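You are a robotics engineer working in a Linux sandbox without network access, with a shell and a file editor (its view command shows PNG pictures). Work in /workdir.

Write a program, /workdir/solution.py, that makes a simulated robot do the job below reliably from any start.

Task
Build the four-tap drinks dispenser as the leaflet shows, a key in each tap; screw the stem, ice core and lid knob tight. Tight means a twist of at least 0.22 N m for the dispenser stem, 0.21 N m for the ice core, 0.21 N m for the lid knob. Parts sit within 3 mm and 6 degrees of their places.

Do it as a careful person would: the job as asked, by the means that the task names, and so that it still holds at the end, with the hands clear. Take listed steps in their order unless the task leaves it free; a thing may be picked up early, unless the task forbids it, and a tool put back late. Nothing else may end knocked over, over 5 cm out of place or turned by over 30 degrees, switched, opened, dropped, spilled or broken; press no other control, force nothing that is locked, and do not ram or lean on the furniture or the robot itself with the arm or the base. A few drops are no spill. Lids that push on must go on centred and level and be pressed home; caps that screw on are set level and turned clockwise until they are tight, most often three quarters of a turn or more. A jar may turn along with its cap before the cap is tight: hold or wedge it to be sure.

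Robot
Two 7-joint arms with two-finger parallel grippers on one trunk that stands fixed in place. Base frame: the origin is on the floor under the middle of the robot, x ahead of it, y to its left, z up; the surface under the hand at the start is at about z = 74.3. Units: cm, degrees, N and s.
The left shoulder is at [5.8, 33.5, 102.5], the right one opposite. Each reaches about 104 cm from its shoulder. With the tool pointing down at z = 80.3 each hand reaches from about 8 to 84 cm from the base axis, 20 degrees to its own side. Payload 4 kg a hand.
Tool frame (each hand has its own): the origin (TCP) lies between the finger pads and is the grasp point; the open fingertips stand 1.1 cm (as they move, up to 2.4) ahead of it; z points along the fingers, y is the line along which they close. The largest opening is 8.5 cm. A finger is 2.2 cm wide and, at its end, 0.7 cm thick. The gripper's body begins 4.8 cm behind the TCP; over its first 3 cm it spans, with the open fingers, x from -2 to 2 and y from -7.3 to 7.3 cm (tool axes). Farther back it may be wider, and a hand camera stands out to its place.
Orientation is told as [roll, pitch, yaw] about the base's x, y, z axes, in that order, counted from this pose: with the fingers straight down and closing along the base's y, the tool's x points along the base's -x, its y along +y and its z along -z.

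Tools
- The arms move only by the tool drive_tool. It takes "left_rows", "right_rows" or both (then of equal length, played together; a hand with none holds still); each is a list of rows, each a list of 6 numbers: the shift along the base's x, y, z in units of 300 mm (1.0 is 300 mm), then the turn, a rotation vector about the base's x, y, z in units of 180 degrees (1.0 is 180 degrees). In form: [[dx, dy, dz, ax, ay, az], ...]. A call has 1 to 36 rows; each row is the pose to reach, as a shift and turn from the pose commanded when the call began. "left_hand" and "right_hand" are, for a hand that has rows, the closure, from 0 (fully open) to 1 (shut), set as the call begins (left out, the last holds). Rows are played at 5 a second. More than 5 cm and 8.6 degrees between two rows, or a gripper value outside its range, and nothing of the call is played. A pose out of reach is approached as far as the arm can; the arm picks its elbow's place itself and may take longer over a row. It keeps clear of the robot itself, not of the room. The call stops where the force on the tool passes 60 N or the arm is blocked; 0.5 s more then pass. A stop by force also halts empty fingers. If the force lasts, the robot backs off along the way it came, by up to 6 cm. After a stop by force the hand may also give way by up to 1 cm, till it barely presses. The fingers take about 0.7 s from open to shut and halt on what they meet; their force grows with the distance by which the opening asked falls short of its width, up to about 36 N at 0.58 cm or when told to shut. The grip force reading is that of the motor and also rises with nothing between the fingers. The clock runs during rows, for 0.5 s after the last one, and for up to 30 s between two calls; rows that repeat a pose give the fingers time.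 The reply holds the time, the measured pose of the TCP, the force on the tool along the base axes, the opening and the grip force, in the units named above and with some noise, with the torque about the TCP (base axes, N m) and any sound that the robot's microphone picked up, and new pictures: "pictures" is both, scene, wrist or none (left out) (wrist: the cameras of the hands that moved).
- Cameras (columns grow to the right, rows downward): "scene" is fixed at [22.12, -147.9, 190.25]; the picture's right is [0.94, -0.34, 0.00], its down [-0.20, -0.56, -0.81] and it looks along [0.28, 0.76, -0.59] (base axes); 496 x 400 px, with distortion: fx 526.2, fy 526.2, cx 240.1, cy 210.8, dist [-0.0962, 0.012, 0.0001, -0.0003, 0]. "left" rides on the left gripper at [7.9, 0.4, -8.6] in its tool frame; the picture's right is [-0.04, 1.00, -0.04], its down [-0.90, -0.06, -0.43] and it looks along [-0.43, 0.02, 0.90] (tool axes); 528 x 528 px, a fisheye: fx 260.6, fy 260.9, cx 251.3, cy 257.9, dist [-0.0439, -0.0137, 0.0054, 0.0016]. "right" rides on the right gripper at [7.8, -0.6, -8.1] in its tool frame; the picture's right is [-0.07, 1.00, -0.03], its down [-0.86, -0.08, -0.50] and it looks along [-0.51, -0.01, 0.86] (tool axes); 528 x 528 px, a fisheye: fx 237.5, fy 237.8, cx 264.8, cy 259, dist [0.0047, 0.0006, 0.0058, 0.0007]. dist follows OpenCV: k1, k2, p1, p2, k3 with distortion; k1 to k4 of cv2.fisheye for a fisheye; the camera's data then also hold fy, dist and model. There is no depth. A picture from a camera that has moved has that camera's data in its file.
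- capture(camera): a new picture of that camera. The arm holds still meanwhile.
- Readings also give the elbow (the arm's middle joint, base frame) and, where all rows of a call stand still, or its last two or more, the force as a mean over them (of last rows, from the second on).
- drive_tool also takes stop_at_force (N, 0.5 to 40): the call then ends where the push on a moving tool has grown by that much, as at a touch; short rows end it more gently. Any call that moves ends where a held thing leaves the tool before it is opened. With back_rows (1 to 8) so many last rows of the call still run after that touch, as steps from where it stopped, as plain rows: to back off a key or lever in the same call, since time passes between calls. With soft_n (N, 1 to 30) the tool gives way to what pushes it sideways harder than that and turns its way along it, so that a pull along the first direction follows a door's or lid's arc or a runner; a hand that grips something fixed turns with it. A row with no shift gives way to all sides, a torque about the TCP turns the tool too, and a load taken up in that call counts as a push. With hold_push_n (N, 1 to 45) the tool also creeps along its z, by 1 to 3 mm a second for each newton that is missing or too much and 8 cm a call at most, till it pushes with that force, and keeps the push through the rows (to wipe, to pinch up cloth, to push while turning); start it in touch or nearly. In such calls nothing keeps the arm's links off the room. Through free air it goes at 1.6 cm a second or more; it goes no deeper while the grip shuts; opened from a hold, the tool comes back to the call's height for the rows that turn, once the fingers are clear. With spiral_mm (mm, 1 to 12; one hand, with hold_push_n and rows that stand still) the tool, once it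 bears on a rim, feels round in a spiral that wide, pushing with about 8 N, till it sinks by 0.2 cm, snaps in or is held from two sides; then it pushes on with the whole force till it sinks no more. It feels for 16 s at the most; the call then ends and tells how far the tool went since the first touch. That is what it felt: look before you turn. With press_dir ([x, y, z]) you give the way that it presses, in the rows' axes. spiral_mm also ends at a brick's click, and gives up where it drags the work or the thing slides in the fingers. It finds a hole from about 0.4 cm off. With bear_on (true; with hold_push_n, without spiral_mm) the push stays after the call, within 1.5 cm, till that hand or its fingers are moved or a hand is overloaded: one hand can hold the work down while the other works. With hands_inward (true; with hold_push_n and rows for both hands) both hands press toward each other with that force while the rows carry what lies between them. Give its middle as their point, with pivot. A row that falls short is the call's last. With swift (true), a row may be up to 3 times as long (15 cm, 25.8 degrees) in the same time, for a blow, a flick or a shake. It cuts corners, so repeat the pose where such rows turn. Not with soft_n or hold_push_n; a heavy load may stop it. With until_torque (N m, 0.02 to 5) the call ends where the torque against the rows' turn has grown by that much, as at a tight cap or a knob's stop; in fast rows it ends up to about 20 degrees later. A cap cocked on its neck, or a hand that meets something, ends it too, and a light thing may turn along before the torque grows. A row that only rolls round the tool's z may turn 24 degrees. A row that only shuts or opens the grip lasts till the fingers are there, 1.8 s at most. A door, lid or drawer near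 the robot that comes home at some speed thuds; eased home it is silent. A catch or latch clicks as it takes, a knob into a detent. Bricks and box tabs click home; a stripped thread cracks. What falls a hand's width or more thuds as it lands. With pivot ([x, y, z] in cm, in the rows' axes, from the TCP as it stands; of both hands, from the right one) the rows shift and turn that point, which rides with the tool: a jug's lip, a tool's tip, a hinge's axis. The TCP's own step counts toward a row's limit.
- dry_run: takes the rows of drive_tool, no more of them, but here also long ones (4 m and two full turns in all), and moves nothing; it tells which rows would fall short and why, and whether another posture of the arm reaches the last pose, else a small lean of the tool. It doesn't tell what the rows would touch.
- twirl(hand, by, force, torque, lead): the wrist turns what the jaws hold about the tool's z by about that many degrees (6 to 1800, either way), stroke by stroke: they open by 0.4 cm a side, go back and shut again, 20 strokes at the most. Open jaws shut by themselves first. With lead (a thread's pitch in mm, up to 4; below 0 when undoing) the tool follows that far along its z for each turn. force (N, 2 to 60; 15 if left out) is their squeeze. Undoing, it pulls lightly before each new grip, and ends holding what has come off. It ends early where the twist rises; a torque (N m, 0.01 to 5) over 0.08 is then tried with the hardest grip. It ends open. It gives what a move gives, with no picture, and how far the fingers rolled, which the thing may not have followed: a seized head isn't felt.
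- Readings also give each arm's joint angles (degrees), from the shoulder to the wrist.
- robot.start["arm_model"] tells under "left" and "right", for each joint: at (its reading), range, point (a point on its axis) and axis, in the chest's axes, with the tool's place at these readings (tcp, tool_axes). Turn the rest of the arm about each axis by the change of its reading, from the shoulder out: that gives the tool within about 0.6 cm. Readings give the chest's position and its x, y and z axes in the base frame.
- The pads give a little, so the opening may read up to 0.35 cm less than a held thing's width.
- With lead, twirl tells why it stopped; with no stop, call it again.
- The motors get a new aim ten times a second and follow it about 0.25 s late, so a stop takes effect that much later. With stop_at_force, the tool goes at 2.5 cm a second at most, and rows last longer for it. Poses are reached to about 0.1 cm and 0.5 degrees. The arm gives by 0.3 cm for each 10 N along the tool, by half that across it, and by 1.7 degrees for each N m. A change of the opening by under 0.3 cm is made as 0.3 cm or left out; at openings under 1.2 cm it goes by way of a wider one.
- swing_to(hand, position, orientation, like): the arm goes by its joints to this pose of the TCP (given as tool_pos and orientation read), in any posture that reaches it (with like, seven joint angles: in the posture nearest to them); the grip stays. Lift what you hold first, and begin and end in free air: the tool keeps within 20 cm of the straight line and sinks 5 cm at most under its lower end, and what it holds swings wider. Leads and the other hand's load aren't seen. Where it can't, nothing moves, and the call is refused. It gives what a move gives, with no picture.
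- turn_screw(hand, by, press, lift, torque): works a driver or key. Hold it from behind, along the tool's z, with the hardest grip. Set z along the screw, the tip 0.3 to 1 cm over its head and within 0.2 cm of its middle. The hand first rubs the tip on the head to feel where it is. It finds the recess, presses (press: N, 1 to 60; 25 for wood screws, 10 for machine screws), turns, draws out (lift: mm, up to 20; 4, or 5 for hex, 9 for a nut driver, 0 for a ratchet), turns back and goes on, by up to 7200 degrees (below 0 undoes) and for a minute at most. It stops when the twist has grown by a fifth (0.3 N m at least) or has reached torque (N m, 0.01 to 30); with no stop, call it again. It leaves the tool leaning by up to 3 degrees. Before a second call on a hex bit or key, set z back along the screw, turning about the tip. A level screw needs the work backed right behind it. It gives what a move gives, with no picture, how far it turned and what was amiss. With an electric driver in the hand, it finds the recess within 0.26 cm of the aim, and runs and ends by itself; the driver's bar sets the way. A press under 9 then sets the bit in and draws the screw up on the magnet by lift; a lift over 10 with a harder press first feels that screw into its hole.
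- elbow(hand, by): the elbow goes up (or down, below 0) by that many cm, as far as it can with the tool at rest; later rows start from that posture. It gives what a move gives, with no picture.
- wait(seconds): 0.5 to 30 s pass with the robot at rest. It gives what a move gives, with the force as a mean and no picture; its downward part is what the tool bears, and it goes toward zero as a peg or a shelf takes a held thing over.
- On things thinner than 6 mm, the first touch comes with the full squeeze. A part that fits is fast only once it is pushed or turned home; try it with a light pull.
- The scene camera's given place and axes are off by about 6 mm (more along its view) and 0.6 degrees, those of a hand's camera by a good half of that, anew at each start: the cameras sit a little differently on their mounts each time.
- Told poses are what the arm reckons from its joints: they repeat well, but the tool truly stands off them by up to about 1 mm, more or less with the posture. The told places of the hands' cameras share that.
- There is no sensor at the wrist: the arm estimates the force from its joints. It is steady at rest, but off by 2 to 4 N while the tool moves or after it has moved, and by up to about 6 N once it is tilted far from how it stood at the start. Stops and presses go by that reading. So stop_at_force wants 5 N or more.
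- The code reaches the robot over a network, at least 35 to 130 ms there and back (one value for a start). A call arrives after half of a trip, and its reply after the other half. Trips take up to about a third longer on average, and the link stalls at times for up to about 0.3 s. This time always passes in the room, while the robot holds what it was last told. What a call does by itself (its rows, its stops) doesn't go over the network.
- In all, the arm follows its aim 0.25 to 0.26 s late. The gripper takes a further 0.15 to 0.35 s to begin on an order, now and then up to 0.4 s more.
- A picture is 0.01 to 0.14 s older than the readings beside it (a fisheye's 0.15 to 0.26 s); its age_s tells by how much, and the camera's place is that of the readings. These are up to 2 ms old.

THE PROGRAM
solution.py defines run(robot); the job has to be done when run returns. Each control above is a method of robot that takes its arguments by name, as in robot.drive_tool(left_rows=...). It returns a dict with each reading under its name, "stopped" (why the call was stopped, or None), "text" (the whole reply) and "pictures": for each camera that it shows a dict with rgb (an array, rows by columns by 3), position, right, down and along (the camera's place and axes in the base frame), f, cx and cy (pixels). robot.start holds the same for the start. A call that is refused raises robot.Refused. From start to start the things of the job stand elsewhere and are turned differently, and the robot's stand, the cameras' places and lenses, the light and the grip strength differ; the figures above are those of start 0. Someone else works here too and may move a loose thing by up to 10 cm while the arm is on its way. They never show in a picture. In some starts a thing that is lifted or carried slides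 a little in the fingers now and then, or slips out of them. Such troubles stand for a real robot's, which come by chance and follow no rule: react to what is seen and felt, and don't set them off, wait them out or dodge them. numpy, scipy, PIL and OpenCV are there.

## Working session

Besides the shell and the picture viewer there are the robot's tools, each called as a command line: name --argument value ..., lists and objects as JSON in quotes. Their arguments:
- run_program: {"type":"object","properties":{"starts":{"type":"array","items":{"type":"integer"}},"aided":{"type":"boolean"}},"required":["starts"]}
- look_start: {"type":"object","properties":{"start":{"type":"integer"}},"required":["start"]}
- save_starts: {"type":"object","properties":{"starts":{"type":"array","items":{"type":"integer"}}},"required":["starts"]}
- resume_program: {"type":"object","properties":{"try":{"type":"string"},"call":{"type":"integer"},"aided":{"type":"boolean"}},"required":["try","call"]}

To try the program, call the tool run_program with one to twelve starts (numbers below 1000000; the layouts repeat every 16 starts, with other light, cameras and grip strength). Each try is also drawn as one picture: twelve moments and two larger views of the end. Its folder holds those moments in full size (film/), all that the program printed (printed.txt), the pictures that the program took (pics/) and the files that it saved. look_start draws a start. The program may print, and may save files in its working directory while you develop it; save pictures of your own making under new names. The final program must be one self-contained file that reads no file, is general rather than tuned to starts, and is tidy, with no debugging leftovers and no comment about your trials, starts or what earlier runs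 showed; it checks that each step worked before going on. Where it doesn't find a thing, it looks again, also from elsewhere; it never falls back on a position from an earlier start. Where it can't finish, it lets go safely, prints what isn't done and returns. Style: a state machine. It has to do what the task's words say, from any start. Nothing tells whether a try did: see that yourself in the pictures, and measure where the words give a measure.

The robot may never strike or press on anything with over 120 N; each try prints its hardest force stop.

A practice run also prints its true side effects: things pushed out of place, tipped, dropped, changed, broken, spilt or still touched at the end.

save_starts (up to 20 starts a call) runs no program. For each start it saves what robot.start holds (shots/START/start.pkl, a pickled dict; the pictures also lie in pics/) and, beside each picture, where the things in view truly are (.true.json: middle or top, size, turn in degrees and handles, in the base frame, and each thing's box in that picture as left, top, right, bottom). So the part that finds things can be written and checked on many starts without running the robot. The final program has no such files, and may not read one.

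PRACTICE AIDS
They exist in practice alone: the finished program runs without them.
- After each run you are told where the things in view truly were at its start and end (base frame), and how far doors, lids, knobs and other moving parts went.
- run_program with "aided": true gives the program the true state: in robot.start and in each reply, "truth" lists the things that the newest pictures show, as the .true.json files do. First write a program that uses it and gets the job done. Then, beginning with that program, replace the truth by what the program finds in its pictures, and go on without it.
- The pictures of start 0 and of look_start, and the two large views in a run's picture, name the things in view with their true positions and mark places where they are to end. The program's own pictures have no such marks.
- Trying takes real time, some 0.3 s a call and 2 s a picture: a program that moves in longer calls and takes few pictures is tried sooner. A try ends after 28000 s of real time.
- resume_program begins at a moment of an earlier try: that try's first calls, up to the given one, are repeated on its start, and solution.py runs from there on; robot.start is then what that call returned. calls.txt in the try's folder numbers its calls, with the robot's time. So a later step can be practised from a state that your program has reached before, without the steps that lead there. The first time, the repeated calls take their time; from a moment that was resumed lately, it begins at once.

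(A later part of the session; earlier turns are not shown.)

```bash
cd /workdir/dev; cat src/40_fit.py src/45_calibrate.py src/50_find.py
```

```text
# ---------------------------------------------------------------- fitting shapes to pictures

@dataclass(eq=False)
class Thing:
    """A part at its true size, where it is believed to be."""
    kind: str
    pose: np.ndarray
    size: float
    match: float = 0.0

    @property
    def shape(self):
        return SHAPES[self.kind]

    @property
    def at(self):
        return self.pose[:3, 3]

    @property
    def middle(self):
        return self.point(UP * self.shape.height / 2)

    @property
    def top(self):
        return self.point(UP * self.shape.height)

    def point(self, local):
        return place(self.pose, np.asarray(local) * self.size)

    def local(self, points):
        return (points - self.at) @ self.pose[:3, :3] / self.size

    def moved(self, pose):
        return Thing(self.kind, pose, self.size)

    def pillars(self):
        """Upright pillars (x, y, radius, top) that together enclose the thing."""
        discs = self.shape.discs
        middles, radii = self.point(discs[:, :3]), discs[:, 6] * self.size
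        rise = np.linalg.norm(discs[:, 3:6] @ self.pose[:2, :3].T, axis=1)
        pillars = np.unique(np.c_[middles[:, :2], radii, middles[:, 2] + radii * rise].round(2), axis=0)
        step = pillars[:, None] - pillars
        encloses = (np.linalg.norm(step[..., :2], axis=-1) <= step[..., 2]) & (step[..., 3] >= 0)
        return pillars[encloses.sum(0) == 1]

    def edges(self, view, others=()):
        """The edge points that the view shows, and the picture's direction across each."""
        points, tangents = self.shape.edges(self.local(view.eye))
        points, tangents = self.point(points), tangents @ self.pose[:3, :3].T
        shown = view.sees(points)
        for other in others:
            shown &= ~other.shape.hides(other.local(points), other.local(view.eye))
        points = points[shown]
        along = unit(view.project(points + 0.01 * tangents[shown]) - view.project(points))
        return points, along[:, ::-1] * [1, -1]


def edge_support(view, points, across):
    """For each edge point, from -1 to 1: has the picture an edge of that direction there?"""
    doubled = np.stack([across[:, 0] ** 2 - across[:, 1] ** 2, 2 * across[:, 0] * across[:, 1]], -1)
    return (sample(view.directions, view.project(points)) * doubled).sum(-1)


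def match(thing, views, others=()):
    support = np.concatenate([edge_support(view, *thing.edges(view, others)) for view in views])
    return float(support.sum() / (len(support) + 10))


def shifts_within(reach, step, axes=np.eye(3)[:2]):
    steps = np.arange(-round(reach / step), round(reach / step) + 1) * step
    shifts = np.array(list(product(steps, repeat=len(axes)))) @ axes
    return shifts[np.linalg.norm(shifts, axis=1) <= reach + 1e-6]


def search(guesses, views, shifts, others=(), keep=1):
    """The guesses that match best, each moved by its best shift."""
    found = []
    for guess in guesses:
        total, count = np.zeros(len(shifts)), 10
        for view in views:
            points, across = guess.edges(view, others)
            thin = slice(None, None, len(points) // 150 + 1)
            total += edge_support(view, points[thin] + shifts[:, None], across[thin]).sum(1)
            count += len(points[thin])
        found.append(guess.moved(shifted(guess.pose, shifts[total.argmax()])))
        found[-1].match = total.max() / count
    return sorted(found, key=lambda thing: -thing.match)[:keep]


def pixel_slopes(view, points):
    """How each point's pixel moves with its place: an array of 2 x 3 matrices."""
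    return np.stack([view.project(points + 0.01 * e) - view.project(points) for e in np.eye(3)], -1) / 0.01


def motions(points, pivot, axes=np.eye(3)):
    """How points move per cm along, and per degree about, three axes: 3 x 6 matrices."""
    slides = np.broadcast_to(axes.T, (len(points), 3, 3))
    turns = np.stack([np.cross(axis, points - pivot) for axis in axes], -1)
    return np.concatenate([slides, np.radians(turns)], -1)


def edge_offsets(view, points, across, reach):
    """How many pixels off the nearest clear edge lies from each point, and how clear it is."""
    steps = np.arange(-2 * reach - 1, 2 * reach + 1.1, 0.5)
    line = view.project(points)[:, None] + steps[:, None] * across[:, None]
    along = (across[:, ::-1] * [1, -1])[:, None]
    profile = sum(sample(view.smooth, line + k * along) for k in (-1.2, 0, 1.2)) / 3
    slope = np.linalg.norm(profile[:, 2:] - profile[:, :-2], axis=-1)
    before, here, after = slope[:, :-2], slope[:, 1:-1], slope[:, 2:]
    clear = here ** 2 / (here ** 2 + (view.grain + 1.5) ** 2)
    appeal = clear * here ** 0.4 * np.exp(-0.5 * (steps[2:-2] / reach) ** 2) * ((here >= before) & (here > after))
    best = np.arange(len(points)), appeal.argmax(1)
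    fine = 0.25 * (before - after)[best] / np.minimum((before + after - 2 * here)[best], -1e-6)
    return steps[2:-2][best[1]] + np.clip(fine, -0.25, 0.25), clear[best] * (appeal[best] > 0)


def refine(thing, views, spread, others=(), axes=np.eye(3), pivot=None):
    """Move a thing onto the pictures' edges; spread tells how freely it may shift and turn."""
    pivot = thing.middle if pivot is None else pivot
    stiffness, moved = 1 / np.maximum(spread, 1e-4) ** 2, np.zeros(6)
    for reach in (2.0, 1.5, 1.0, 1.0):
        normal, pull = np.diag(stiffness), -stiffness * moved
        for view in views:
            points, across = thing.edges(view, others)
            if len(points):
                offset, clear = edge_offsets(view, points, across, reach)
                rows = np.einsum("ni,nij,njk->nk", across, pixel_slopes(view, points), motions(points, pivot, axes))
                weight = clear / (1 + (offset / (0.6 * reach)) ** 2) ** 2
                normal, pull = normal + (rows.T * weight) @ rows, pull + (rows.T * weight) @ offset
        step = np.linalg.solve(normal, pull)
        moved += step
        thing = thing.moved(shifted(turned(thing.pose, step[3:] @ axes, pivot), step[:3] @ axes))
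        pivot = pivot + step[:3] @ axes
    thing.match = match(thing, views, others)
    return thing


def settle(thing, views, reach, others=(), rise=0.0):
    """The best fit of a standing thing within a level distance of where it is believed to be."""
    step = 1.3 * min(np.linalg.norm(view.eye - thing.middle) / view.focal[0] for view in views)
    turns = thing.shape.turns * np.array([0, -0.5, 0.5]) if thing.shape.folds else [0]
    guesses = [thing.moved(turned(thing.pose, UP * angle)) for angle in turns]
    found = search(guesses, views, shifts_within(reach, step), others)[0]
    return refine(found, views, np.array([0.3, 0.3, rise, 0, 0, 3 if thing.shape.folds else 0]), others)


def refit_held(thing, view, pivot, play):
    """A held thing as it was, unless the view shows that it has slid down or swung about the pivot.

    The play tells how far it can do so, along and about: the pads, the closing line, the vertical.
    """
    closing, play = view.tool[:3, 1], np.array(play, float)
    axes = np.array([unit(np.cross(closing, UP)), closing, UP])
    shares = np.array(list(product(*[np.linspace(-1, 1, 25) if free else [0] for free in play])))
    shares = shares[shares[:, 2] < 0.2]
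    slides, swings = (shares * play)[:, :3] @ axes, (shares * play)[:, 3:] @ axes
    points, across = thing.edges(view)
    tried = pivot + slides[:, None] + (points - pivot) @ turn(-swings)
    best = np.argmax(edge_support(view, tried, across).mean(1) - 0.06 * np.linalg.norm(shares, axis=1))
    found = thing.moved(shifted(turned(thing.pose, swings[best], pivot), slides[best]))
    found = refine(found, [view], play / 10, (), axes, pivot + slides[best])
    doubt = min(0.01 + 0.3 * np.linalg.norm(shares[best]), 0.07)
    return found if found.match > match(thing, [view]) + doubt else thing


def best_views(thing, views, count):
    """The nearest views that show nearly all of a thing."""
    skin = thing.point(thing.shape.skin[::3])
    showing = [view for view in views if view.sees(skin).mean() > 0.85]
    return sorted(showing, key=lambda view: np.linalg.norm(view.eye - thing.middle))[:count]


# ---------------------------------------------------------------- calibrating the cameras

DOT_RINGS = ((12, 2.866), (18, 4.102), (24, 5.338), (30, 6.574))
DOT_HEIGHT = 1.15
DOTS = np.array([r * heading(360 * k / n) + DOT_HEIGHT * UP for n, r in DOT_RINGS for k in range(n)])


def bright_dots(view, middle, reach):
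    """Light dots on a dark ground, on the level plane through the middle."""
    step = 0.07
    ground = level_grid(middle - reach, middle + reach, step, middle[2])
    grey = sample(view.rgb, view.project(ground)).mean(2)
    blob = cv2.GaussianBlur(grey, (0, 0), 0.16 / step) - cv2.GaussianBlur(grey, (0, 0), 0.26 / step)
    i, j = np.nonzero(((blob == ndimage.maximum_filter(blob, 11)) & (blob > 4))[9:-9, 9:-9])
    i, j = i + 9, j + 9
    ring = np.array([heading(a)[:2] for a in range(0, 360, 30)]) * 0.6 / step
    around = sample(grey, np.c_[j, i][:, None] + ring)
    rise = grey[i, j] - around.mean(1)
    good = (rise > 0.3 * grey[i, j]) & (np.ptp(around, axis=1) < 0.45 * rise)
    i, j = i[good], j[good]
    dots = ground[i, j]
    for axis, (di, dj) in enumerate(((1, 0), (0, 1))):
        before, after = blob[i - di, j - dj], blob[i + di, j + dj]
        dots[:, axis] += step * 0.5 * (before - after) / (before + after - 2 * blob[i, j] - 1e-6)
    return dots[view.sees(dots, margin=0.3)]


def read_dots(view, grid, reach=1.5):
    """The grid as this view alone places it, and the (dot numbers, pixels) that it shows."""
    middle = grid.point(DOT_HEIGHT * UP)
    dots = bright_dots(view, middle, 7.8 + reach)
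    if len(dots) < 16:
        return None
    centres = middle + shifts_within(reach, 0.12)
    radii = np.linalg.norm(dots - centres[:, None], axis=-1)
    sizes = grid.size * np.linspace(0.94, 1.06, 7)
    rings = (radii / sizes[:, None, None] - DOT_RINGS[0][1]) / (DOT_RINGS[1][1] - DOT_RINGS[0][1])
    fit = (np.cos(2 * np.pi * rings) * (np.abs(rings - 1.5) < 1.9)).sum(-1)
    s, c = np.unravel_index(fit.argmax(), fit.shape)
    counts = np.array([n for n, _ in DOT_RINGS])[np.clip(np.round(rings[s, c]), 0, 3).astype(int)]
    angles = np.arctan2(dots[:, 1] - centres[c, 1], dots[:, 0] - centres[c, 0])
    yaws = bearing(grid.pose[:3, 0]) + np.arange(-30, 30, 0.5)
    yaw = yaws[np.cos(counts * (angles - np.radians(yaws)[:, None])).sum(1).argmax()]
    seen = Thing(grid.kind, frame(centres[c] - DOT_HEIGHT * sizes[s] * UP, turn(UP * yaw)), sizes[s])
    off, number = cKDTree(seen.point(DOTS)).query(dots)
    good = off < 0.3
    if good.sum() < max(16, 0.7 * (radii[c] < 7).sum()):
        return None
    seen.pose = shifted(seen.pose, (dots[good] - seen.point(DOTS[number[good]])).mean(0))
    return seen, number[good], view.project(dots[good])


def read_marks(view, thing):
    """Points of a thing, in its own frame, and the pixels at which the view shows them."""
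    if thing.kind == "drip grid":
        reading = read_dots(view, thing)
        if reading:
            thing.pose = frame(thing.at, reading[0].pose[:3, :3])
            return DOTS[reading[1]], reading[2]
    elif best_views(thing, [view], 1) and unit(view.eye - thing.middle)[2] > 0.7:
        seen = settle(thing, [view], 1.0)
        if seen.match > 0.35:
            mark = seen.edges(view)[0].mean(0, keepdims=True)
            return seen.local(mark), view.project(mark)
    return None


def calibrate(sightings, mounts, size):
    """Solve for the cameras' mounts, the places of the things sighted, and their size, which it returns.

    A sighting is (thing, view, points, pixels). Each view may be a little off by
    the arm's own error. Things and mounts are updated in place.
    """
    sides, things = list(mounts), list(dict.fromkeys(sighting[0] for sighting in sightings))
    spread = np.r_[[0.35] * 12, 0.03, [0.05] * 6, [5.0] * 4 * len(things)]
    offsets = np.zeros((2, 3))
    for leeway in (30, 10, 4, 2, 2):
        state = np.r_[mounts[sides[0]], mounts[sides[1]], size - 1, offsets.ravel(), np.zeros(4 * len(things))]
        normal, pull = np.diag(1 / spread ** 2), -state / spread ** 2
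        for thing, view, marks, pixels in sightings:
            n, k = things.index(thing), sides.index(view.side)
            points = thing.point(marks) + offsets[k]
            moves = np.zeros((len(points), 3, len(spread) + 6))
            moves[..., 6 * k:6 * k + 6] = motions(points, view.eye, view.axes) * [-1, -1, -1, 1, 1, 1]
            moves[..., 12] = (points - thing.at) / size * (len(points) > 1)
            moves[..., 13 + 3 * k:16 + 3 * k] = np.eye(3)
            moves[..., 19 + 4 * n:23 + 4 * n] = motions(points, thing.at)[..., [0, 1, 2, 5]] * [1, 1, 1, len(points) > 1]
            moves[..., -6:] = motions(points, view.tool[:3, 3]) * [0.03, 0.03, 0.03, 0.07, 0.07, 0.07]
            miss = pixels - view.project(points)
            usual = np.median(miss, axis=0)
            trust = 3 / (1 + ((miss - usual) ** 2).sum(1))
            rows = (pixel_slopes(view, points) @ moves * trust[:, None, None]).reshape(2 * len(points), -1)
            rows, own = rows[:, :-6], rows[:, -6:]
            rest = rows - own @ np.linalg.solve(own.T @ own + np.eye(6), own.T @ rows)
            rest /= 1 + usual @ usual / leeway ** 2
            normal, pull = normal + rest.T @ rows, pull + rest.T @ (miss * trust[:, None]).ravel()
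        step = np.linalg.solve(normal, pull)
        for k, side in enumerate(sides):
            mounts[side] += step[6 * k:6 * k + 6]
        size += step[12]
        offsets += step[13:19].reshape(2, 3)
        for thing, move in zip(things, step[19:].reshape(-1, 4)):
            thing.pose, thing.size = shifted(turned(thing.pose, UP * move[3]), move[:3]), size
    return size


# ---------------------------------------------------------------- finding things

MAP_LOW, MAP_HIGH, MAP_STEP = np.array([30.0, -96.0]), np.array([118.0, 80.0]), 0.16
ROUGH_TABLE_HEIGHT = 74.3
LEAST_MATCH = 0.22
ROAMING = 10.0


def find_grid(views, z):
    """The drip grid, known by its crowd of dots."""
    dots = np.vstack([bright_dots(view, np.r_[view.eye[:2], z + DOT_HEIGHT], 22) for view in views])
    if len(dots) < 30:
        return None
    middle = dots[cKDTree(dots).query_ball_point(dots, 7.5, return_length=True).argmax()]
    crowd = dots[np.linalg.norm(dots - middle, axis=1) < 11]
    middle = np.percentile(crowd, (4, 96), axis=0).mean(0)
    grid = Thing("drip grid", frame(middle - DOT_HEIGHT * UP), 1.0)
    readings = [reading for view in best_views(grid, views, 4) if (reading := read_dots(view, grid, 2.5))]
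    return max(readings, key=lambda reading: len(reading[1]))[0] if readings else None


def outline_spectra(guess, cells):
    """The Fourier transforms of a thing's level edges as seen from above, by their height."""
    points, tangents = guess.shape.edges(guess.local(guess.middle + [0.1, 0.1, 200]))
    points, tangents = guess.point(points), tangents @ guess.pose[:3, :3].T
    across = (tangents[:, 0] - 1j * tangents[:, 1]) ** 2 / len(points)
    index = np.round((points - guess.middle)[:, :2] / MAP_STEP).astype(int)
    levels, spectra = np.round(points[:, 2] / 0.6).astype(int), {}
    for level in np.unique(levels):
        outline = np.zeros((cells, cells), np.complex64)
        np.add.at(outline, tuple(index[levels == level].T), across[levels == level])
        spectra[0.6 * level] = fft.fft2(outline).conj()
    return spectra


def candidates(guesses, views, allowed, count):
    """For each kind among the guesses, the places where its outline shows best in the views."""
    cells, coarse = 320, 2 * MAP_STEP
    shape = np.ceil((MAP_HIGH - MAP_LOW) / coarse).astype(int)
    scores, weights = np.zeros((len(guesses), *shape), np.float32), np.full(shape, 0.15, np.float32)
    outlines = [outline_spectra(guess, cells) for guess in guesses]
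    for view in views:
        corner = np.clip(np.round((view.eye[:2] - MAP_LOW) / coarse).astype(int) - cells // 4, 0, shape - cells // 2)
        low, window = MAP_LOW + corner * coarse, tuple(slice(c, c + cells // 2) for c in corner)
        plane, spectra = level_grid(low, low + (cells - 0.5) * MAP_STEP, MAP_STEP, 0), {}
        for z in set().union(*outlines):
            pixels = view.project(plane + z * UP)
            directions = edge_directions(sample(view.smooth, pixels), view.grain)[1]
            spectra[z] = fft.fft2((directions[..., 0] + 1j * directions[..., 1]) * sample(view.clear_mask, pixels))
        ground = plane[::2, ::2] + guesses[0].at[2] * UP
        clear = ndimage.uniform_filter(sample(view.clear_mask, view.project(ground)), 25)
        weight = clear ** 4 * np.exp(-((ground - view.eye)[..., :2] ** 2).sum(-1) / 17 ** 2)
        weights[window] += weight
        for score, outline in zip(scores, outlines):
            response = fft.ifft2(sum(spectra[z] * outline[z] for z in outline)).real
            score[window] += weight * cv2.dilate(response, np.ones((5, 5)))[::2, ::2]
    places = MAP_LOW + np.moveaxis(np.indices(shape), 0, -1) * coarse
    scores = ndimage.uniform_filter(scores / weights, (1, 3, 3)) * allowed(places)
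    found = []
    for kind in dict.fromkeys(guess.kind for guess in guesses):
        numbers = [n for n, guess in enumerate(guesses) if guess.kind == kind]
        best = scores[numbers].max(0)
        for _ in range(count):
            i, j = np.unravel_index(best.argmax(), best.shape)
            guess = guesses[numbers[scores[numbers, i, j].argmax()]]
            found.append(guess.moved(shifted(guess.pose, np.r_[places[i, j] - guess.middle[:2], 0])))
            best[np.linalg.norm(places - places[i, j], axis=-1) < 2.0] = -1
    return found


def off_colour(thing, view):
    """From 0 to 2: how unlike the thing's colour the picture is where the thing should be."""
    inner = thing.middle + 0.7 * (thing.point(thing.shape.skin) - thing.middle)
    tint = np.median(tints(sample(view.smooth, view.project(inner))), axis=0)
    return min(2.0, float((((tint - thing.shape.tint) / [0.25, 0.35, 0.6]) ** 2).sum()))


def confirm(thing, views, others=()):
    """The thing where its nearest views place it, each on its own, rated by edges and colour."""
    views = best_views(thing, views, 4)
    if not views:
        return thing.moved(thing.pose)
    fits = [settle(thing, [view], 1.0, others) for view in views]
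    best = max(fits, key=lambda fit: fit.match)
    found = thing.moved(frame(np.median([fit.at for fit in fits], axis=0), best.pose[:3, :3]))
    found.match = (sum(fit.match for fit in fits) / (len(fits) + 0.2)
                   - 0.1 * np.median([off_colour(fit, view) for fit, view in zip(fits, views)]))
    return found


def standing(kind, z, size):
    """A kind of thing standing on a level, turned in every way that makes a difference."""
    shape = SHAPES[kind]
    yaws = np.arange(0, 360 / shape.folds, shape.turns) if shape.folds else [0]
    return [Thing(kind, frame(z * UP, turn(UP * yaw)), size) for yaw in yaws]


class Table:
    """The table's top, known by its colour, and the leaflet that stands on it."""
    STEP, LEAFLET_AREA, LEAFLET_HEIGHT = 0.5, 100.0, 28.0

    def __init__(self, views, grid):
        self.z = grid.at[2]
        self.ground = level_grid(MAP_LOW, MAP_HIGH, self.STEP, self.z)
        middle = (np.abs(self.ground[..., 0] - grid.at[0]) < 12) & (np.abs(self.ground[..., 1]) < 35)
        votes, total = 0, 0.004
        for side in {view.side for view in views}:
            seen = [self._seen_in(view) for view in views if view.side == side]
            usual = np.median(np.vstack([tint[middle & (weight > 0.1)] for tint, weight in seen]), axis=0)
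            for tint, weight in seen:
                votes += weight * (np.linalg.norm((tint - usual) * [1, 1, 0.15], axis=-1) < 0.11)
                total += weight
        self.bare = (votes / total).astype(np.float32)
        labels, _ = ndimage.label(ndimage.binary_opening(self.bare > 0.5, iterations=3))
        top = (labels == np.bincount(labels[middle & (labels > 0)]).argmax()).astype(np.uint8)
        cv2.fillConvexPoly(top, cv2.convexHull(cv2.findNonZero(top)), 1)
        self.margins = ndimage.distance_transform_edt(np.pad(top, 1))[1:-1, 1:-1].astype(np.float32) * self.STEP

    def _seen_in(self, view):
        pixels = view.project(self.ground)
        return (tints(sample(cv2.blur(view.rgb, (3, 3)), pixels)),
                (sample(view.clear_mask, pixels) > 0.99) * unit(view.eye - self.ground)[..., 2] ** 6)

    def margin(self, points):
        """How far inside the table's edge the points lie."""
        return sample(self.margins, ((points[..., :2] - MAP_LOW) / self.STEP)[..., ::-1])

    def leaflet(self, things):
        """Pillars around whatever covers much of the table and is none of the things."""
        known = np.vstack([thing.pillars() for thing in things])
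        covered = (self.bare < 0.3) & (self.margins > 0) & (room_at(self.ground, known) > 1.5)
        labels, _ = ndimage.label(ndimage.binary_opening(covered, iterations=4))
        large = (labels > 0) & (np.bincount(labels.ravel())[labels] * self.STEP ** 2 > self.LEAFLET_AREA)
        points = self.ground[::6, ::6][ndimage.binary_erosion(large, iterations=3)[::6, ::6]]
        return points[:, [0, 1, 2, 2]] * [1, 1, 0, 1] + [0, 0, 2.5, self.LEAFLET_HEIGHT]


class Scene:
    """What stands where: loose parts, the parts built so far, and the things to leave alone."""
    LARGE = ("foot", "drip pan", "tap ring", "globe", "strainer", "lid", "key block")
    SMALL = ("stem", "ice core", "knob", "seal")

    def __init__(self, views, mounts):
        grid = find_grid(views, ROUGH_TABLE_HEIGHT)
        if grid is None:
            raise Setback("the drip grid was not found")
        grid = Thing(grid.kind, shifted(grid.pose, (ROUGH_TABLE_HEIGHT - grid.at[2]) * UP), 1.0)
        self.size, self.loose, self.built, self.fixtures, self.lost = 1.0, [grid], [], [], []
        self._calibrate(views, mounts)
        self.table, self.leaflet = Table(views, grid), np.zeros((0, 4))
        self.discover([guess for kind in self.LARGE for guess in self.upright(kind)], views, 3)
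        self.leaflet = self.table.leaflet(self.things)
        for _ in range(2):
            self._calibrate(views, mounts)
        self.table.z = grid.at[2]
        self.discover([guess for kind in self.SMALL for guess in self.upright(kind)], views, 8)
        self.find_keys(views)

    def _calibrate(self, views, mounts):
        sightings = [(thing, view, *marks) for thing in self.loose for view in views
                     if thing.shape.tint != GLASS and (marks := read_marks(view, thing))]
        self.size = calibrate(sightings, mounts, self.size)
        for thing in self.things:
            thing.size = self.size
            thing.pose = shifted(thing.pose, (self.loose[0].at[2] - thing.at[2]) * UP)

    @property
    def things(self):
        return self.built + self.loose + self.fixtures

    def named(self, kind):
        return next((thing for thing in self.things if thing.kind == kind), None)

    def pillars(self, without=(), roaming=0.0):
        """Pillars around everything; those of loose parts wider by as much as someone may have moved them."""
        return np.vstack([self.leaflet] + [thing.pillars() + [0, 0, roaming * (thing in self.loose), 0]
                                           for thing in self.things if thing not in without]
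                         + [thing.pillars() + [0, 0, ROAMING, 0] for thing in self.lost if roaming])

    def near(self, thing, without=()):
        """The things that may hide some of a thing."""
        return [other for other in self.things
                if other is not thing and other not in without and other.top[2] > thing.at[2] + 0.2
                and apart(thing.pose, other.pose) < thing.shape.radius + other.shape.radius + other.top[2] - thing.at[2]]

    def upright(self, kind):
        """The ways in which a kind of part may stand by itself."""
        levels = [0, SHAPES["seal rest"].height] if kind == "seal" else [0]
        return [guess for z in levels for guess in standing(kind, self.table.z + z * self.size, self.size)]

    def build(self, thing):
        self.loose.remove(thing)
        self.built.append(thing)

    def lose(self, thing):
        """Note that a thing is no longer where it was."""
        for things in (self.loose, self.built):
            if thing in things:
                things.remove(thing)
                self.lost.append(thing)

    def review(self, views, without=()):
        """Lose the loose parts that these views should show well, and do not."""
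        for thing in [thing for thing in self.loose if thing.kind != "key" and thing not in without]:
            good = [view for view in best_views(thing, views, 3) if unit(view.eye - thing.middle)[2] > 0.6
                    and len(thing.edges(view, self.near(thing))[0]) > 0.7 * len(thing.edges(view)[0])]
            if good and max(settle(thing, [view], 0.6, self.near(thing)).match for view in good) < LEAST_MATCH:
                self.lose(thing)

    def discover(self, guesses, views, tries):
        """Add the best find of each kind among the guesses, where nothing else stands."""
        known, found = self.pillars(), []
        places = candidates(guesses, views, lambda p: (self.table.margin(p) > 1) & (room_at(p, known) > 0.8), tries)
        for thing in sorted((confirm(guess, views) for guess in places),
                            key=lambda thing: -thing.match - 0.02 * thing.shape.radius):
            if thing.match > LEAST_MATCH and all(other.kind != thing.kind and room_at(thing.middle, other.pillars()) > 1
                                                 for other in found):
                found.append(thing)
                (self.fixtures if thing.shape.tint == WOOD else self.loose).append(thing)
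                if thing.kind == "seal" and thing.at[2] > self.table.z + 0.5:
                    self.fixtures.append(Thing("seal rest", frame([*thing.at[:2], self.table.z]), self.size))

    def find_keys(self, views):
        """Add the keys that stand in the key block."""
        block = self.named("key block")
        if block is None or not best_views(block, views, 1):
            return
        block.pose = settle(block, best_views(block, views, 4), 0.8).pose
        for slot in KEY_SLOTS:
            guesses = [key.moved(shifted(key.pose, block.point(slot))) for key in standing("key", 0, self.size)]
            showing = best_views(guesses[0], views, 4)
            key = settle(search(guesses, showing, shifts_within(0.3, 0.1), [block])[0], showing, 0.1, [block])
            if key.match > LEAST_MATCH:
                self.loose.append(key)
```

```bash
cd /workdir/dev; cat src/60_arms.py src/70_plan.py
```

```text
# ---------------------------------------------------------------- the arms

UPPER_ARM, FOREARM = 42.1, 31.4
EASY_REACH, FULL_REACH = 69.0, 72.0
EASY_BURDEN, FULL_BURDEN = 33.0, 36.2
ROLL_LIMIT = 150.0
ROW_SHIFT, ROW_TURN, ROW_ROLL, ROWS_A_CALL = 4.4, 7.8, 22.0, 36


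def yaw_and_tilt(pose):
    """A tool pose's yaw, and the level rotation vector by which it is tilted before that."""
    rotation = pose[:3, :3] @ FINGERS_DOWN
    yaw = math.degrees(math.atan2(rotation[1, 0] - rotation[0, 1], rotation[0, 0] + rotation[1, 1]))
    return yaw, turn_vector(turn(-UP * yaw) @ rotation)


def wrist_of(poses):
    return poses[..., :3, 3] - WRIST_BACK * poses[..., :3, 2]


def between(start, goal, shares, spin=None):
    """Poses on the way from start to goal: the wrist goes straight and a held part stays upright."""
    (yaw, tilt), (end_yaw, end_tilt) = yaw_and_tilt(start), yaw_and_tilt(goal)
    spin = wrap(end_yaw - yaw) if spin is None else spin
    shares = np.asarray(shares, float)[:, None]
    poses = np.tile(np.eye(4), (len(shares), 1, 1))
    poses[:, :3, :3] = turn(UP * (yaw + spin * shares)) @ turn(tilt + (end_tilt - tilt) * shares) @ FINGERS_DOWN
    poses[:, :3, 3] = wrist_of(start) + (wrist_of(goal) - wrist_of(start)) * shares + WRIST_BACK * poses[:, :3, 2]
    poses[:, 2, 3] = start[2, 3] + (goal[2, 3] - start[2, 3]) * shares[:, 0]
    return poses


def eased(way):
    """Rows' poses that gather speed and lose it again along a way, a function from shares to poses."""
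    shares = np.linspace(0, 1, 61)
    probe = way(shares)
    shift = np.linalg.norm(np.diff(probe[:, :3, 3], axis=0), axis=1)
    angle = np.linalg.norm(turn_vector(probe[1:, :3, :3] @ probe[:-1, :3, :3].transpose(0, 2, 1)), axis=1)
    lengths, speeds = np.r_[0, np.cumsum(np.maximum(shift / ROW_SHIFT, angle / ROW_TURN))], []
    while sum(speeds) < lengths[-1] - 0.004:
        count = len(speeds) + 1
        speeds = [min(1.0, 0.22 + 0.39 * min(k, count - 1 - k)) for k in range(count)]
    return list(way(np.interp(np.cumsum(speeds) * lengths[-1] / sum(speeds), lengths, shares))) if speeds else []


def straight(*poses):
    """Rows' poses from the first of the poses through all the others."""
    return [row for start, goal in zip(poses, poses[1:]) for row in eased(partial(between, start, goal))]


def rolled(pose, angle, step=ROW_ROLL):
    """Rows' poses that roll the tool round its z."""
    return [turned(pose, a * pose[:3, 2]) for a in np.linspace(0, angle, int(abs(angle) / step) + 2)[1:]]


def arch(heights):
    """The lowest curve without a dip that lies over all the heights."""
    curve = np.array(heights)
    for i, j in combinations(range(len(heights)), 2):
        curve[i:j + 1] = np.maximum(curve[i:j + 1], np.linspace(heights[i], heights[j], j - i + 1))
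    return curve


class Body:
    """The robot, with its latest readings."""

    def __init__(self, robot):
        self.robot, self.reply = robot, robot.start
        self.arms = [Arm(self, "left"), Arm(self, "right")]

    def call(self, control, **arguments):
        try:
            self.reply = getattr(self.robot, control)(**arguments)
        except self.robot.Refused as refusal:
            raise Setback(f"{control} was refused: {refusal}") from refusal
        return self.reply["stopped"]

    def play(self, paths, pictures="none", **options):
        """Take arms through lists of poses, together. Returns why they stopped early, if they did."""
        count = max(len(path) for path in paths.values())
        paths = {arm: path + [path[-1]] * (count - len(path)) for arm, path in paths.items()}
        for first in range(0, count, ROWS_A_CALL):
            last = min(first + ROWS_A_CALL, count)
            for arm, path in paths.items():
                options[f"{arm.side}_hand"] = arm.closure
                options[f"{arm.side}_rows"] = [arm.row(pose) for pose in path[first:last]]
            stopped = self.call("drive_tool", pictures=pictures if last == count else "none", **options)
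            for arm, path in paths.items():
                arm.track(arm.pose if stopped else path[last - 1])
            if stopped and "left the tool" in stopped:
                raise Slipped("it slipped out of the fingers")
            if stopped:
                return stopped
        return None


class Arm:
    """One arm with its gripper and camera."""

    def __init__(self, body, side):
        self.body, self.side = body, side
        self.outward = 1 if side == "left" else -1
        self.shoulder = np.add(body.reply["chest position"], body.reply["arm_model"][side]["point"][1])
        self.mount = np.zeros(6)
        self.closure = 0.0
        self.aim = self.pose
        self.last_view = None

    def read(self, name):
        return np.array(self.body.reply[f"{self.side}_{name}"], float)

    @property
    def pose(self):
        rotation = Rotation.from_euler("xyz", self.read("orientation"), degrees=True).as_matrix()
        return frame(self.read("tool_pos"), rotation @ FINGERS_DOWN)

    @property
    def gap(self):
        return round(float(np.clip(self.read("finger_gap"), 0, FULL_GAP)), 2)

    @property
    def roll(self):
        """How far the last joint stands from its middle, anticlockwise as seen from above."""
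        return -self.outward * self.read("joint angles")[6]

    def row(self, pose):
        """A pose as a shift and a turn from the one that the arm was last told."""
        return np.r_[(pose - self.aim)[:3, 3] / 30, turn_vector(pose[:3, :3] @ self.aim[:3, :3].T) / 180].tolist()

    def track(self, told):
        """Keep the aim between the pose told and the one measured, which friction puts a little off."""
        strayed = np.linalg.norm((self.pose - told)[:3, 3]) > 0.15
        self.aim = between(told, self.pose, [1.0 if strayed else 0.5])[0]

    def ask_gap(self, gap):
        self.closure = float(np.clip(1 - gap / FULL_GAP, 0, 1))

    def posture(self, poses):
        """With the elbow up: the wrist's distance, the forearm's direction, and the wrist's bend and roll."""
        span = wrist_of(poses) - self.shoulder
        reach = np.linalg.norm(span, axis=-1)
        cosine = (FOREARM ** 2 + reach ** 2 - UPPER_ARM ** 2) / (2 * FOREARM * reach)
        slope = np.arcsin(span[..., 2] / reach) - np.arccos(np.clip(cosine, -1, 1))
        forearm = unit(span * [1, 1, 0]) * np.cos(slope)[..., None] + UP * np.sin(slope)[..., None]
        bend = np.degrees(np.arccos(np.clip((forearm * poses[..., :3, 2]).sum(-1), -1, 1)))
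        roll = np.degrees(np.arctan2(poses[..., 1, 0], poses[..., 0, 0]) - np.arctan2(span[..., 1], span[..., 0]))
        return reach, forearm, bend, wrap(roll + 12 * self.outward)

    def burden(self, poses, weight):
        """The torque in N m that the shoulder bears with a weight in the hand."""
        wrist = wrist_of(poses)
        joints = (wrist - FOREARM * self.posture(poses)[1], wrist, poses[..., :3, 3])
        levers = [np.linalg.norm((joint - self.shoulder)[..., :2], axis=-1) / 100 for joint in joints]
        return 19.4 * levers[0] + 19.5 * levers[1] + (10.8 + weight) * levers[2]

    def spin_to(self, goal):
        """The change of yaw to the goal that stays within the wrist's range."""
        joints = self.read("joint angles")
        roll = self.roll - self.outward * joints[4] * math.cos(math.radians(joints[5]))
        rough = self.posture(goal)[3] - roll
        return rough + wrap(yaw_and_tilt(goal)[0] - yaw_and_tilt(self.pose)[0] - rough)

    def within_reach(self, poses, reach):
        """The poses, drawn level toward the shoulder where the wrist would be farther off than this."""
        span, poses = wrist_of(poses) - self.shoulder, poses.copy()
        beyond = np.hypot(span[..., :1], span[..., 1:2]) - np.sqrt(reach ** 2 - span[..., 2:] ** 2)
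        poses[..., :2, 3] -= unit(span[..., :2]) * np.maximum(beyond, 0)
        return poses

    def route(self, goal, balls, pillars, margin=2.0):
        """Rows' poses that rise, cross over everything on the way and come straight down on the goal."""
        start, shares = self.aim, np.linspace(0, 1, 41)
        level = partial(between, start, goal, spin=self.spin_to(goal))
        heights = level(shares)[:, 2, 3]

        def across(at):
            poses = level(at)
            poses[:, 2, 3] = np.interp(at, shares, heights)
            return self.within_reach(poses, FULL_REACH + 0.5)

        for _ in range(2):
            heights = arch(heights + np.maximum(lift_needed(across(shares), balls, pillars, margin), 0))
        first, last = across([0, 1])
        return straight(start, first) + eased(across) + straight(last, goal) + [goal]

    def swing(self, pose, joints):
        """Go to a pose by the joints, in the posture nearest to the given one."""
        orientation = Rotation.from_matrix(pose[:3, :3] @ FINGERS_DOWN).as_euler("xyz", degrees=True)
        self.body.call("swing_to", hand=self.side, position=pose[:3, 3].tolist(), orientation=orientation.tolist(),
                       like=joints)
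        self.aim = self.pose

    def follow(self, path, **options):
        return self.body.play({self: path}, **options)

    def stay(self, rows, **options):
        return self.follow([self.aim] * rows, **options)

    def view(self):
        """The picture that came with the latest call."""
        self.last_view = View(self.body.reply["pictures"][self.side], self.side, self.pose, self.gap, self.mount)
        return self.last_view

    def go(self, path, **options):
        """Follow a path through free air."""
        if stopped := self.follow(path, **options):
            raise Setback(f"the {self.side} arm was stopped: {stopped}")

    def look(self, path):
        """Follow a path through free air and take a picture at its end."""
        self.go(path + path[-1:], pictures="wrist")
        return self.view()


# ---------------------------------------------------------------- the leaflet

@dataclass(frozen=True)
class Part:
    """How a kind of part is held and where it goes, at the nominal size."""
    kind: str
    seat: float          # its bottom over the table once it is in place
    entry: float         # its bottom over the table where it can first catch on the way down
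    support: str         # the built part by which it is aimed
    width: float         # what the fingers close on
    tips: float          # how far over its bottom the fingertips stay
    tilt: float = 45.0   # how far the hand may be tilted as it sets the part in
    rim: float = 0.0     # the radius at which it is pinched by its wall
    twist: float = 0.0   # N m to which it is screwed
    weight: float = 3.0  # N
    runs: float = 0.0    # how far it runs down by itself, where the hand cannot follow
    soft: bool = False   # it is held lightly
    feel: bool = False   # if it catches, it may be rubbed round till it sinks
    slack: float = 0.85  # a touch nearer to its seat than this means that it has gone in
    play: tuple = (0, 0, 1.3, 0, 15, 0)


LEAFLET = [
    Part("foot", 0.0, 1.0, "", 2.26, 1.75, weight=14.8),
    Part("drip pan", 1.55, 5.4, "foot", 0.45, 0.38, tilt=38, rim=8.15, play=(0, 0, 0, 8, 8, 8)),
    Part("drip grid", 1.85, 5.4, "foot", 3.6, 1.3, feel=True),
    Part("stem", 4.07, 5.4, "foot", 3.39, 5.7, tilt=0, twist=0.22, feel=True),
    Part("tap ring", 9.6, 13.85, "stem", 4.82, 1.8, feel=True),
    *[Part("key", 11.5, 13.2, "tap ring", 0.75, 2.15, tilt=30, slack=1.35, play=(0,) * 6)] * 4,
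    Part("seal", 13.2, 15.65, "tap ring", 4.52, 0.03, tilt=20, soft=True),
    Part("globe", 13.7, 15.65, "stem", 0.69, 5.6, tilt=50, rim=4.6, play=(0, 0, 1.3, 0, 8, 8)),
    Part("ice core", 14.2, 15.65, "stem", 3.03, 6.2, tilt=0, twist=0.21, feel=True),
    Part("strainer", 14.2, 26.1, "ice core", 4.11, 0.45, tilt=0, runs=5.5),
    Part("lid", 21.2, 26.1, "ice core", 2.64, 2.55, feel=True, slack=0.35),
    Part("knob", 24.9, 26.1, "ice core", 3.0, 1.0, tilt=0, twist=0.21, feel=True),
]
PARTS = {part.kind: part for part in LEAFLET}


# ---------------------------------------------------------------- planning

TILTS = (0, 10, 20, 30, 38, 45, 50)
OPENING = 1.8
UNWORKABLE = 1000.0


@dataclass
class Transfer:
    """One arm's carrying of one part, to its seat or to a spot on the table."""
    arm: Arm
    thing: Thing
    grip: np.ndarray     # the tool's pose in the part's frame
    goal: np.ndarray     # the part's pose when it is set down
    to_seat: bool
    cost: float
    drawn: bool = False  # it is slid along the table


def grips(part, size, most_tilt):
    """The tool's poses on an upright part, in its frame, leaving out turns about its axis."""
    for tilt, side in product(TILTS, (1, -1) if part.rim else (0,)):
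        if tilt <= most_tilt:
            across = 0 if part.rim else 0.55 * min(tilt / 25, 1)
            touch = [0, side * part.rim * size, part.tips * size + (1.1 - across) * math.sin(math.radians(tilt))]
            grip = frame(touch, tool_axes(0, tilt)) @ frame([across, 0, -fingertip(part.width * size)])
            yield turned(grip, UP * 45, np.zeros(3)) if part.kind == "tap ring" else grip


def twists(kind, free=False):
    """The turns about a part's axis that leave it as it was; with free, any turn."""
    folds = SHAPES[kind].folds
    return np.array([frame(rotation=turn(UP * yaw)) for yaw in np.arange(0, 360, 360 / folds if folds and not free else 15)])


def excess(value, start, scale):
    """A cost that is 0 up to start, and 1 at a distance of scale beyond it."""
    return np.maximum((value - start) / scale, 0) ** 2


def strain(arm, poses, lift, weight, balls, pillars):
    """What it costs the arm to stand at each of the poses and to rise from there."""
    burden = arm.burden(poses, weight)
    cost = excess(burden, EASY_BURDEN, 1.5) + UNWORKABLE * (burden > FULL_BURDEN)
    for rise in (lift, 0):
        reach, forearm, bend, roll = arm.posture(frame(rise * UP) @ poses)
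        cost += excess(reach, 66, 4) + excess(reach, 42, -6) + excess(bend, 35, -15) + excess(bend, 95, 12)
        cost += 0.3 * (roll / 100) ** 2 + excess(np.abs(roll), 115, 20)
        cost += UNWORKABLE * ((reach > FULL_REACH) | (bend < 12) | (bend > 110) | (np.abs(roll) > 150))
    for n in np.nonzero(cost < UNWORKABLE)[0]:
        limb = [np.r_[-WRIST_BACK * UP - k * forearm[n] @ poses[n, :3, :3], 5.0] for k in (7, 14, 21)]
        room = clearance(poses[n:n + 1], np.vstack([balls, limb]), pillars)[0]
        cost[n] += excess(room, 1.6, -0.7) + UNWORKABLE * (room < 0.2)
    return cost


class Planner:
    """Chooses the building site, and for each part an arm, a grip and, if need be, a stop on the way."""

    def __init__(self, scene, arms):
        self.scene, self.arms, self.site = scene, arms, None

    def seat(self, kind):
        """Where the next part of this kind belongs."""
        scene = self.scene
        if kind == "key":
            ring = scene.named("tap ring")
            taps = [frame(ring.point(tap[:3, 3]), ring.pose[:3, :3] @ tap[:3, :3] @ turn(UP * 90)) for tap in TAPS]
            base = next(tap for tap in taps if all(apart(tap, thing.pose) > 2 for thing in scene.built))
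        else:
            base = frame(scene.named(PARTS[kind].support).at if scene.built else self.site)
        return shifted(base, (scene.table.z + PARTS[kind].seat * scene.size - base[2, 3]) * UP)

    def transfer(self, thing, goal, to_seat, without=()):
        """The cheapest way to carry a thing to a goal in one go. Without a goal, only to take hold of it."""
        scene, part = self.scene, PARTS[thing.kind]
        balls = hand_balls(round(part.width * scene.size + OPENING, 1))
        beside = scene.pillars([thing, *without, *scene.built * to_seat])
        around = beside if to_seat and apart(thing.pose, goal) < 1 else scene.pillars([thing, *without])
        lift = max([5.0] + [other.top[2] + 1 - goal[2, 3] for other in scene.built * to_seat])
        weight = 0 if goal is None else part.weight * scene.size ** 3
        picks, drops, options = twists(thing.kind), twists(thing.kind, free=thing.kind != "key"), []
        for arm, grip in product(self.arms, grips(part, scene.size, part.tilt if to_seat else TILTS[-1])):
            start = thing.pose @ picks @ grip
            cost = strain(arm, start, 5.0, weight, balls, around)[:, None] + (1 + grip[2, 2]) * 3
            if goal is not None and cost.min() < UNWORKABLE:
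                end = goal @ drops @ grip
                cost = cost + strain(arm, end, lift, weight, balls, beside)
                cost += np.abs(arm.posture(start)[3][:, None] - arm.posture(end)[3]) / 150
            i, j = np.unravel_index(cost.argmin(), cost.shape)
            options.append(Transfer(arm, thing, picks[i] @ grip, None if goal is None else goal @ drops[j] @ picks[i].T,
                                    to_seat, cost[i, j]))
        return min(options, key=lambda option: option.cost)

    def overreach(self, arm, kind, points, height, tilt):
        """Roughly, the wrist's distance beyond easy reach with a part's bottom at a height over the points."""
        part = PARTS[kind]
        sine, cosine = math.sin(math.radians(tilt)), math.cos(math.radians(tilt))
        length = WRIST_BACK + fingertip(part.width)
        level = np.linalg.norm(points[..., :2] - arm.shoulder[:2], axis=-1) - length * sine * (0.7 if SHAPES[kind].folds else 1)
        rise = self.scene.table.z + (height + part.tips) * self.scene.size + length * cosine - arm.shoulder[2]
        return np.hypot(level, rise) - EASY_REACH

    def best_site(self):
        """The spot to build on: within reach for every step, and with few parts to clear out of the way."""
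        scene, foot = self.scene, self.scene.named("foot")
        spots = np.vstack([foot.at, level_grid((42, -62), (76, 62), 1.0, scene.table.z).reshape(-1, 3)])
        cost = 0.01 * np.linalg.norm(spots - foot.at, axis=1) + 0.5 * (np.arange(len(spots)) > 0)
        cost += excess(scene.table.margin(spots), 9.5, -2) ** 2 + excess(room_at(spots, scene.leaflet), 16, -2)
        for thing in scene.fixtures + [thing for thing in scene.loose if thing is not foot]:
            room = room_at(spots, thing.pillars()) / scene.size
            if thing.kind in ("key block", "seal rest", "key"):
                cost += excess(room, {"key block": 10.2, "seal rest": 8.8, "key": 13.5}[thing.kind], -1.3) ** 2
            else:
                cost += np.minimum(excess(room, self.room_needed(thing) + 2, -2), 1.2)
        top = 0
        for part in dict.fromkeys(LEAFLET):
            thing, ways = scene.named(part.kind), []
            for arm in self.arms:
                relay = thing is not None and self.overreach(arm, part.kind, thing.at, 5, part.tilt) > 1.5
                ways.append(excess(self.overreach(arm, part.kind, spots, top + 1, part.tilt), -1, 3) ** 2
                            + relay * (UNWORKABLE if part.kind == "key" else 1.2))
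            cost += np.min(ways, axis=0)
            top = max(top, part.seat + SHAPES[part.kind].height)
        return spots[cost.argmin()]

    @staticmethod
    def room_needed(thing):
        """How far from the dispenser's axis a waiting part has to keep."""
        return {"drip pan": 7.7, "drip grid": 9.4, "stem": 9.6, "seal": 9.6}.get(thing.kind, 10.4)

    def set_aside(self, thing, onward=None):
        """Carry a thing to a free spot; with onward, to one from which it can then be taken to that seat."""
        scene, site, part = self.scene, self.site, PARTS[thing.kind]
        spots = level_grid((42, -70), (86, 70), 1.5, scene.table.z).reshape(-1, 3)
        radius, distance = thing.shape.radius * scene.size, np.linalg.norm(spots - thing.at, axis=1)
        arm = min(self.arms, key=lambda arm: np.linalg.norm(site - arm.shoulder))
        cost = 0.03 * distance + excess(distance, 6, -2) + excess(scene.table.margin(spots), radius + 5, -2)
        cost += excess(room_at(spots, scene.pillars([thing])), max(radius + 3, 8), -2.5) ** 2
        cost += excess(np.linalg.norm(spots - site, axis=1), 15 + radius, -2)
        cost += excess(self.overreach(arm, part.kind, spots, 5, part.tilt / 2), -3, 3)
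        cost += UNWORKABLE * ((room_at(spots, scene.pillars([thing])) < radius + 1) | (scene.table.margin(spots) < radius + 1))
        options = []
        while cost.min() < UNWORKABLE and len(options) < 25 and not any(total < 5 + len(options) for total, _ in options):
            spot = spots[cost.argmin()]
            move = self.transfer(thing, frame(spot), False)
            total = move.cost + cost.min()
            if onward is not None and total < UNWORKABLE:
                total += self.transfer(thing.moved(move.goal), onward, True, [thing]).cost
            options.append((total, move))
            cost[np.linalg.norm(spots - spot, axis=1) < 6] = UNWORKABLE
        total, move = min(options, key=lambda option: option[0], default=(UNWORKABLE, None))
        return move if total < UNWORKABLE else None

    def unblock(self, thing):
        """Carry off the neighbour that keeps the hand from a thing."""
        neighbours = [other for other in self.scene.loose
                      if other is not thing and other.kind != "key" and apart(other.pose, thing.pose) < 20]
        for other in sorted(neighbours, key=lambda other: apart(other.pose, thing.pose)):
            if self.transfer(thing, None, False, [other]).cost < UNWORKABLE and (move := self.set_aside(other)):
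                return move
        return None

    def draw_nearer(self, thing):
        """Slide a thing toward the shoulder that cannot lift it from so far, or first clear its way."""
        move, radius = self.transfer(thing, None, False), thing.shape.radius * thing.size + 0.8
        if move.cost >= UNWORKABLE:
            return None
        inward, pillars = bearing(move.arm.shoulder - thing.at), self.scene.pillars([thing])
        way = max((thing.at + np.outer([2, 4, 6], heading(inward + angle)) for angle in (0, -25, 25, -50, 50)),
                  key=lambda points: min(room_at(points, pillars).min(), radius))
        if room_at(way, pillars).min() >= radius:
            return replace(move, goal=frame(way[-1], thing.pose[:3, :3]), drawn=True)
        others = [other for other in self.scene.loose if other is not thing and other.kind != "key"]
        return self.set_aside(min(others, key=lambda other: room_at(way, other.pillars()).min()))

    def advance(self, things):
        """The next move that brings one of some like things nearer to its seat."""
        scene, kind = self.scene, things[0].kind
        if scene.built or self.site is None:
            self.site = scene.built[0].at if scene.built else self.best_site()
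        for thing in sorted(scene.loose, key=lambda thing: -thing.top[2]):
            in_the_way = room_at(self.site, thing.pillars()) < self.room_needed(thing) * thing.size
            if in_the_way and thing.kind not in (kind, "key") and (move := self.set_aside(thing) or self.unblock(thing)):
                return move
        seat = self.seat(kind)
        move = min((self.transfer(thing, seat, True) for thing in things), key=lambda move: move.cost)
        if move.cost < UNWORKABLE:
            return move
        if kind == "key":
            return self.unblock(move.thing)
        detour = self.draw_nearer(move.thing) if kind == "foot" else self.set_aside(move.thing, seat)
        return detour or self.unblock(move.thing)
```

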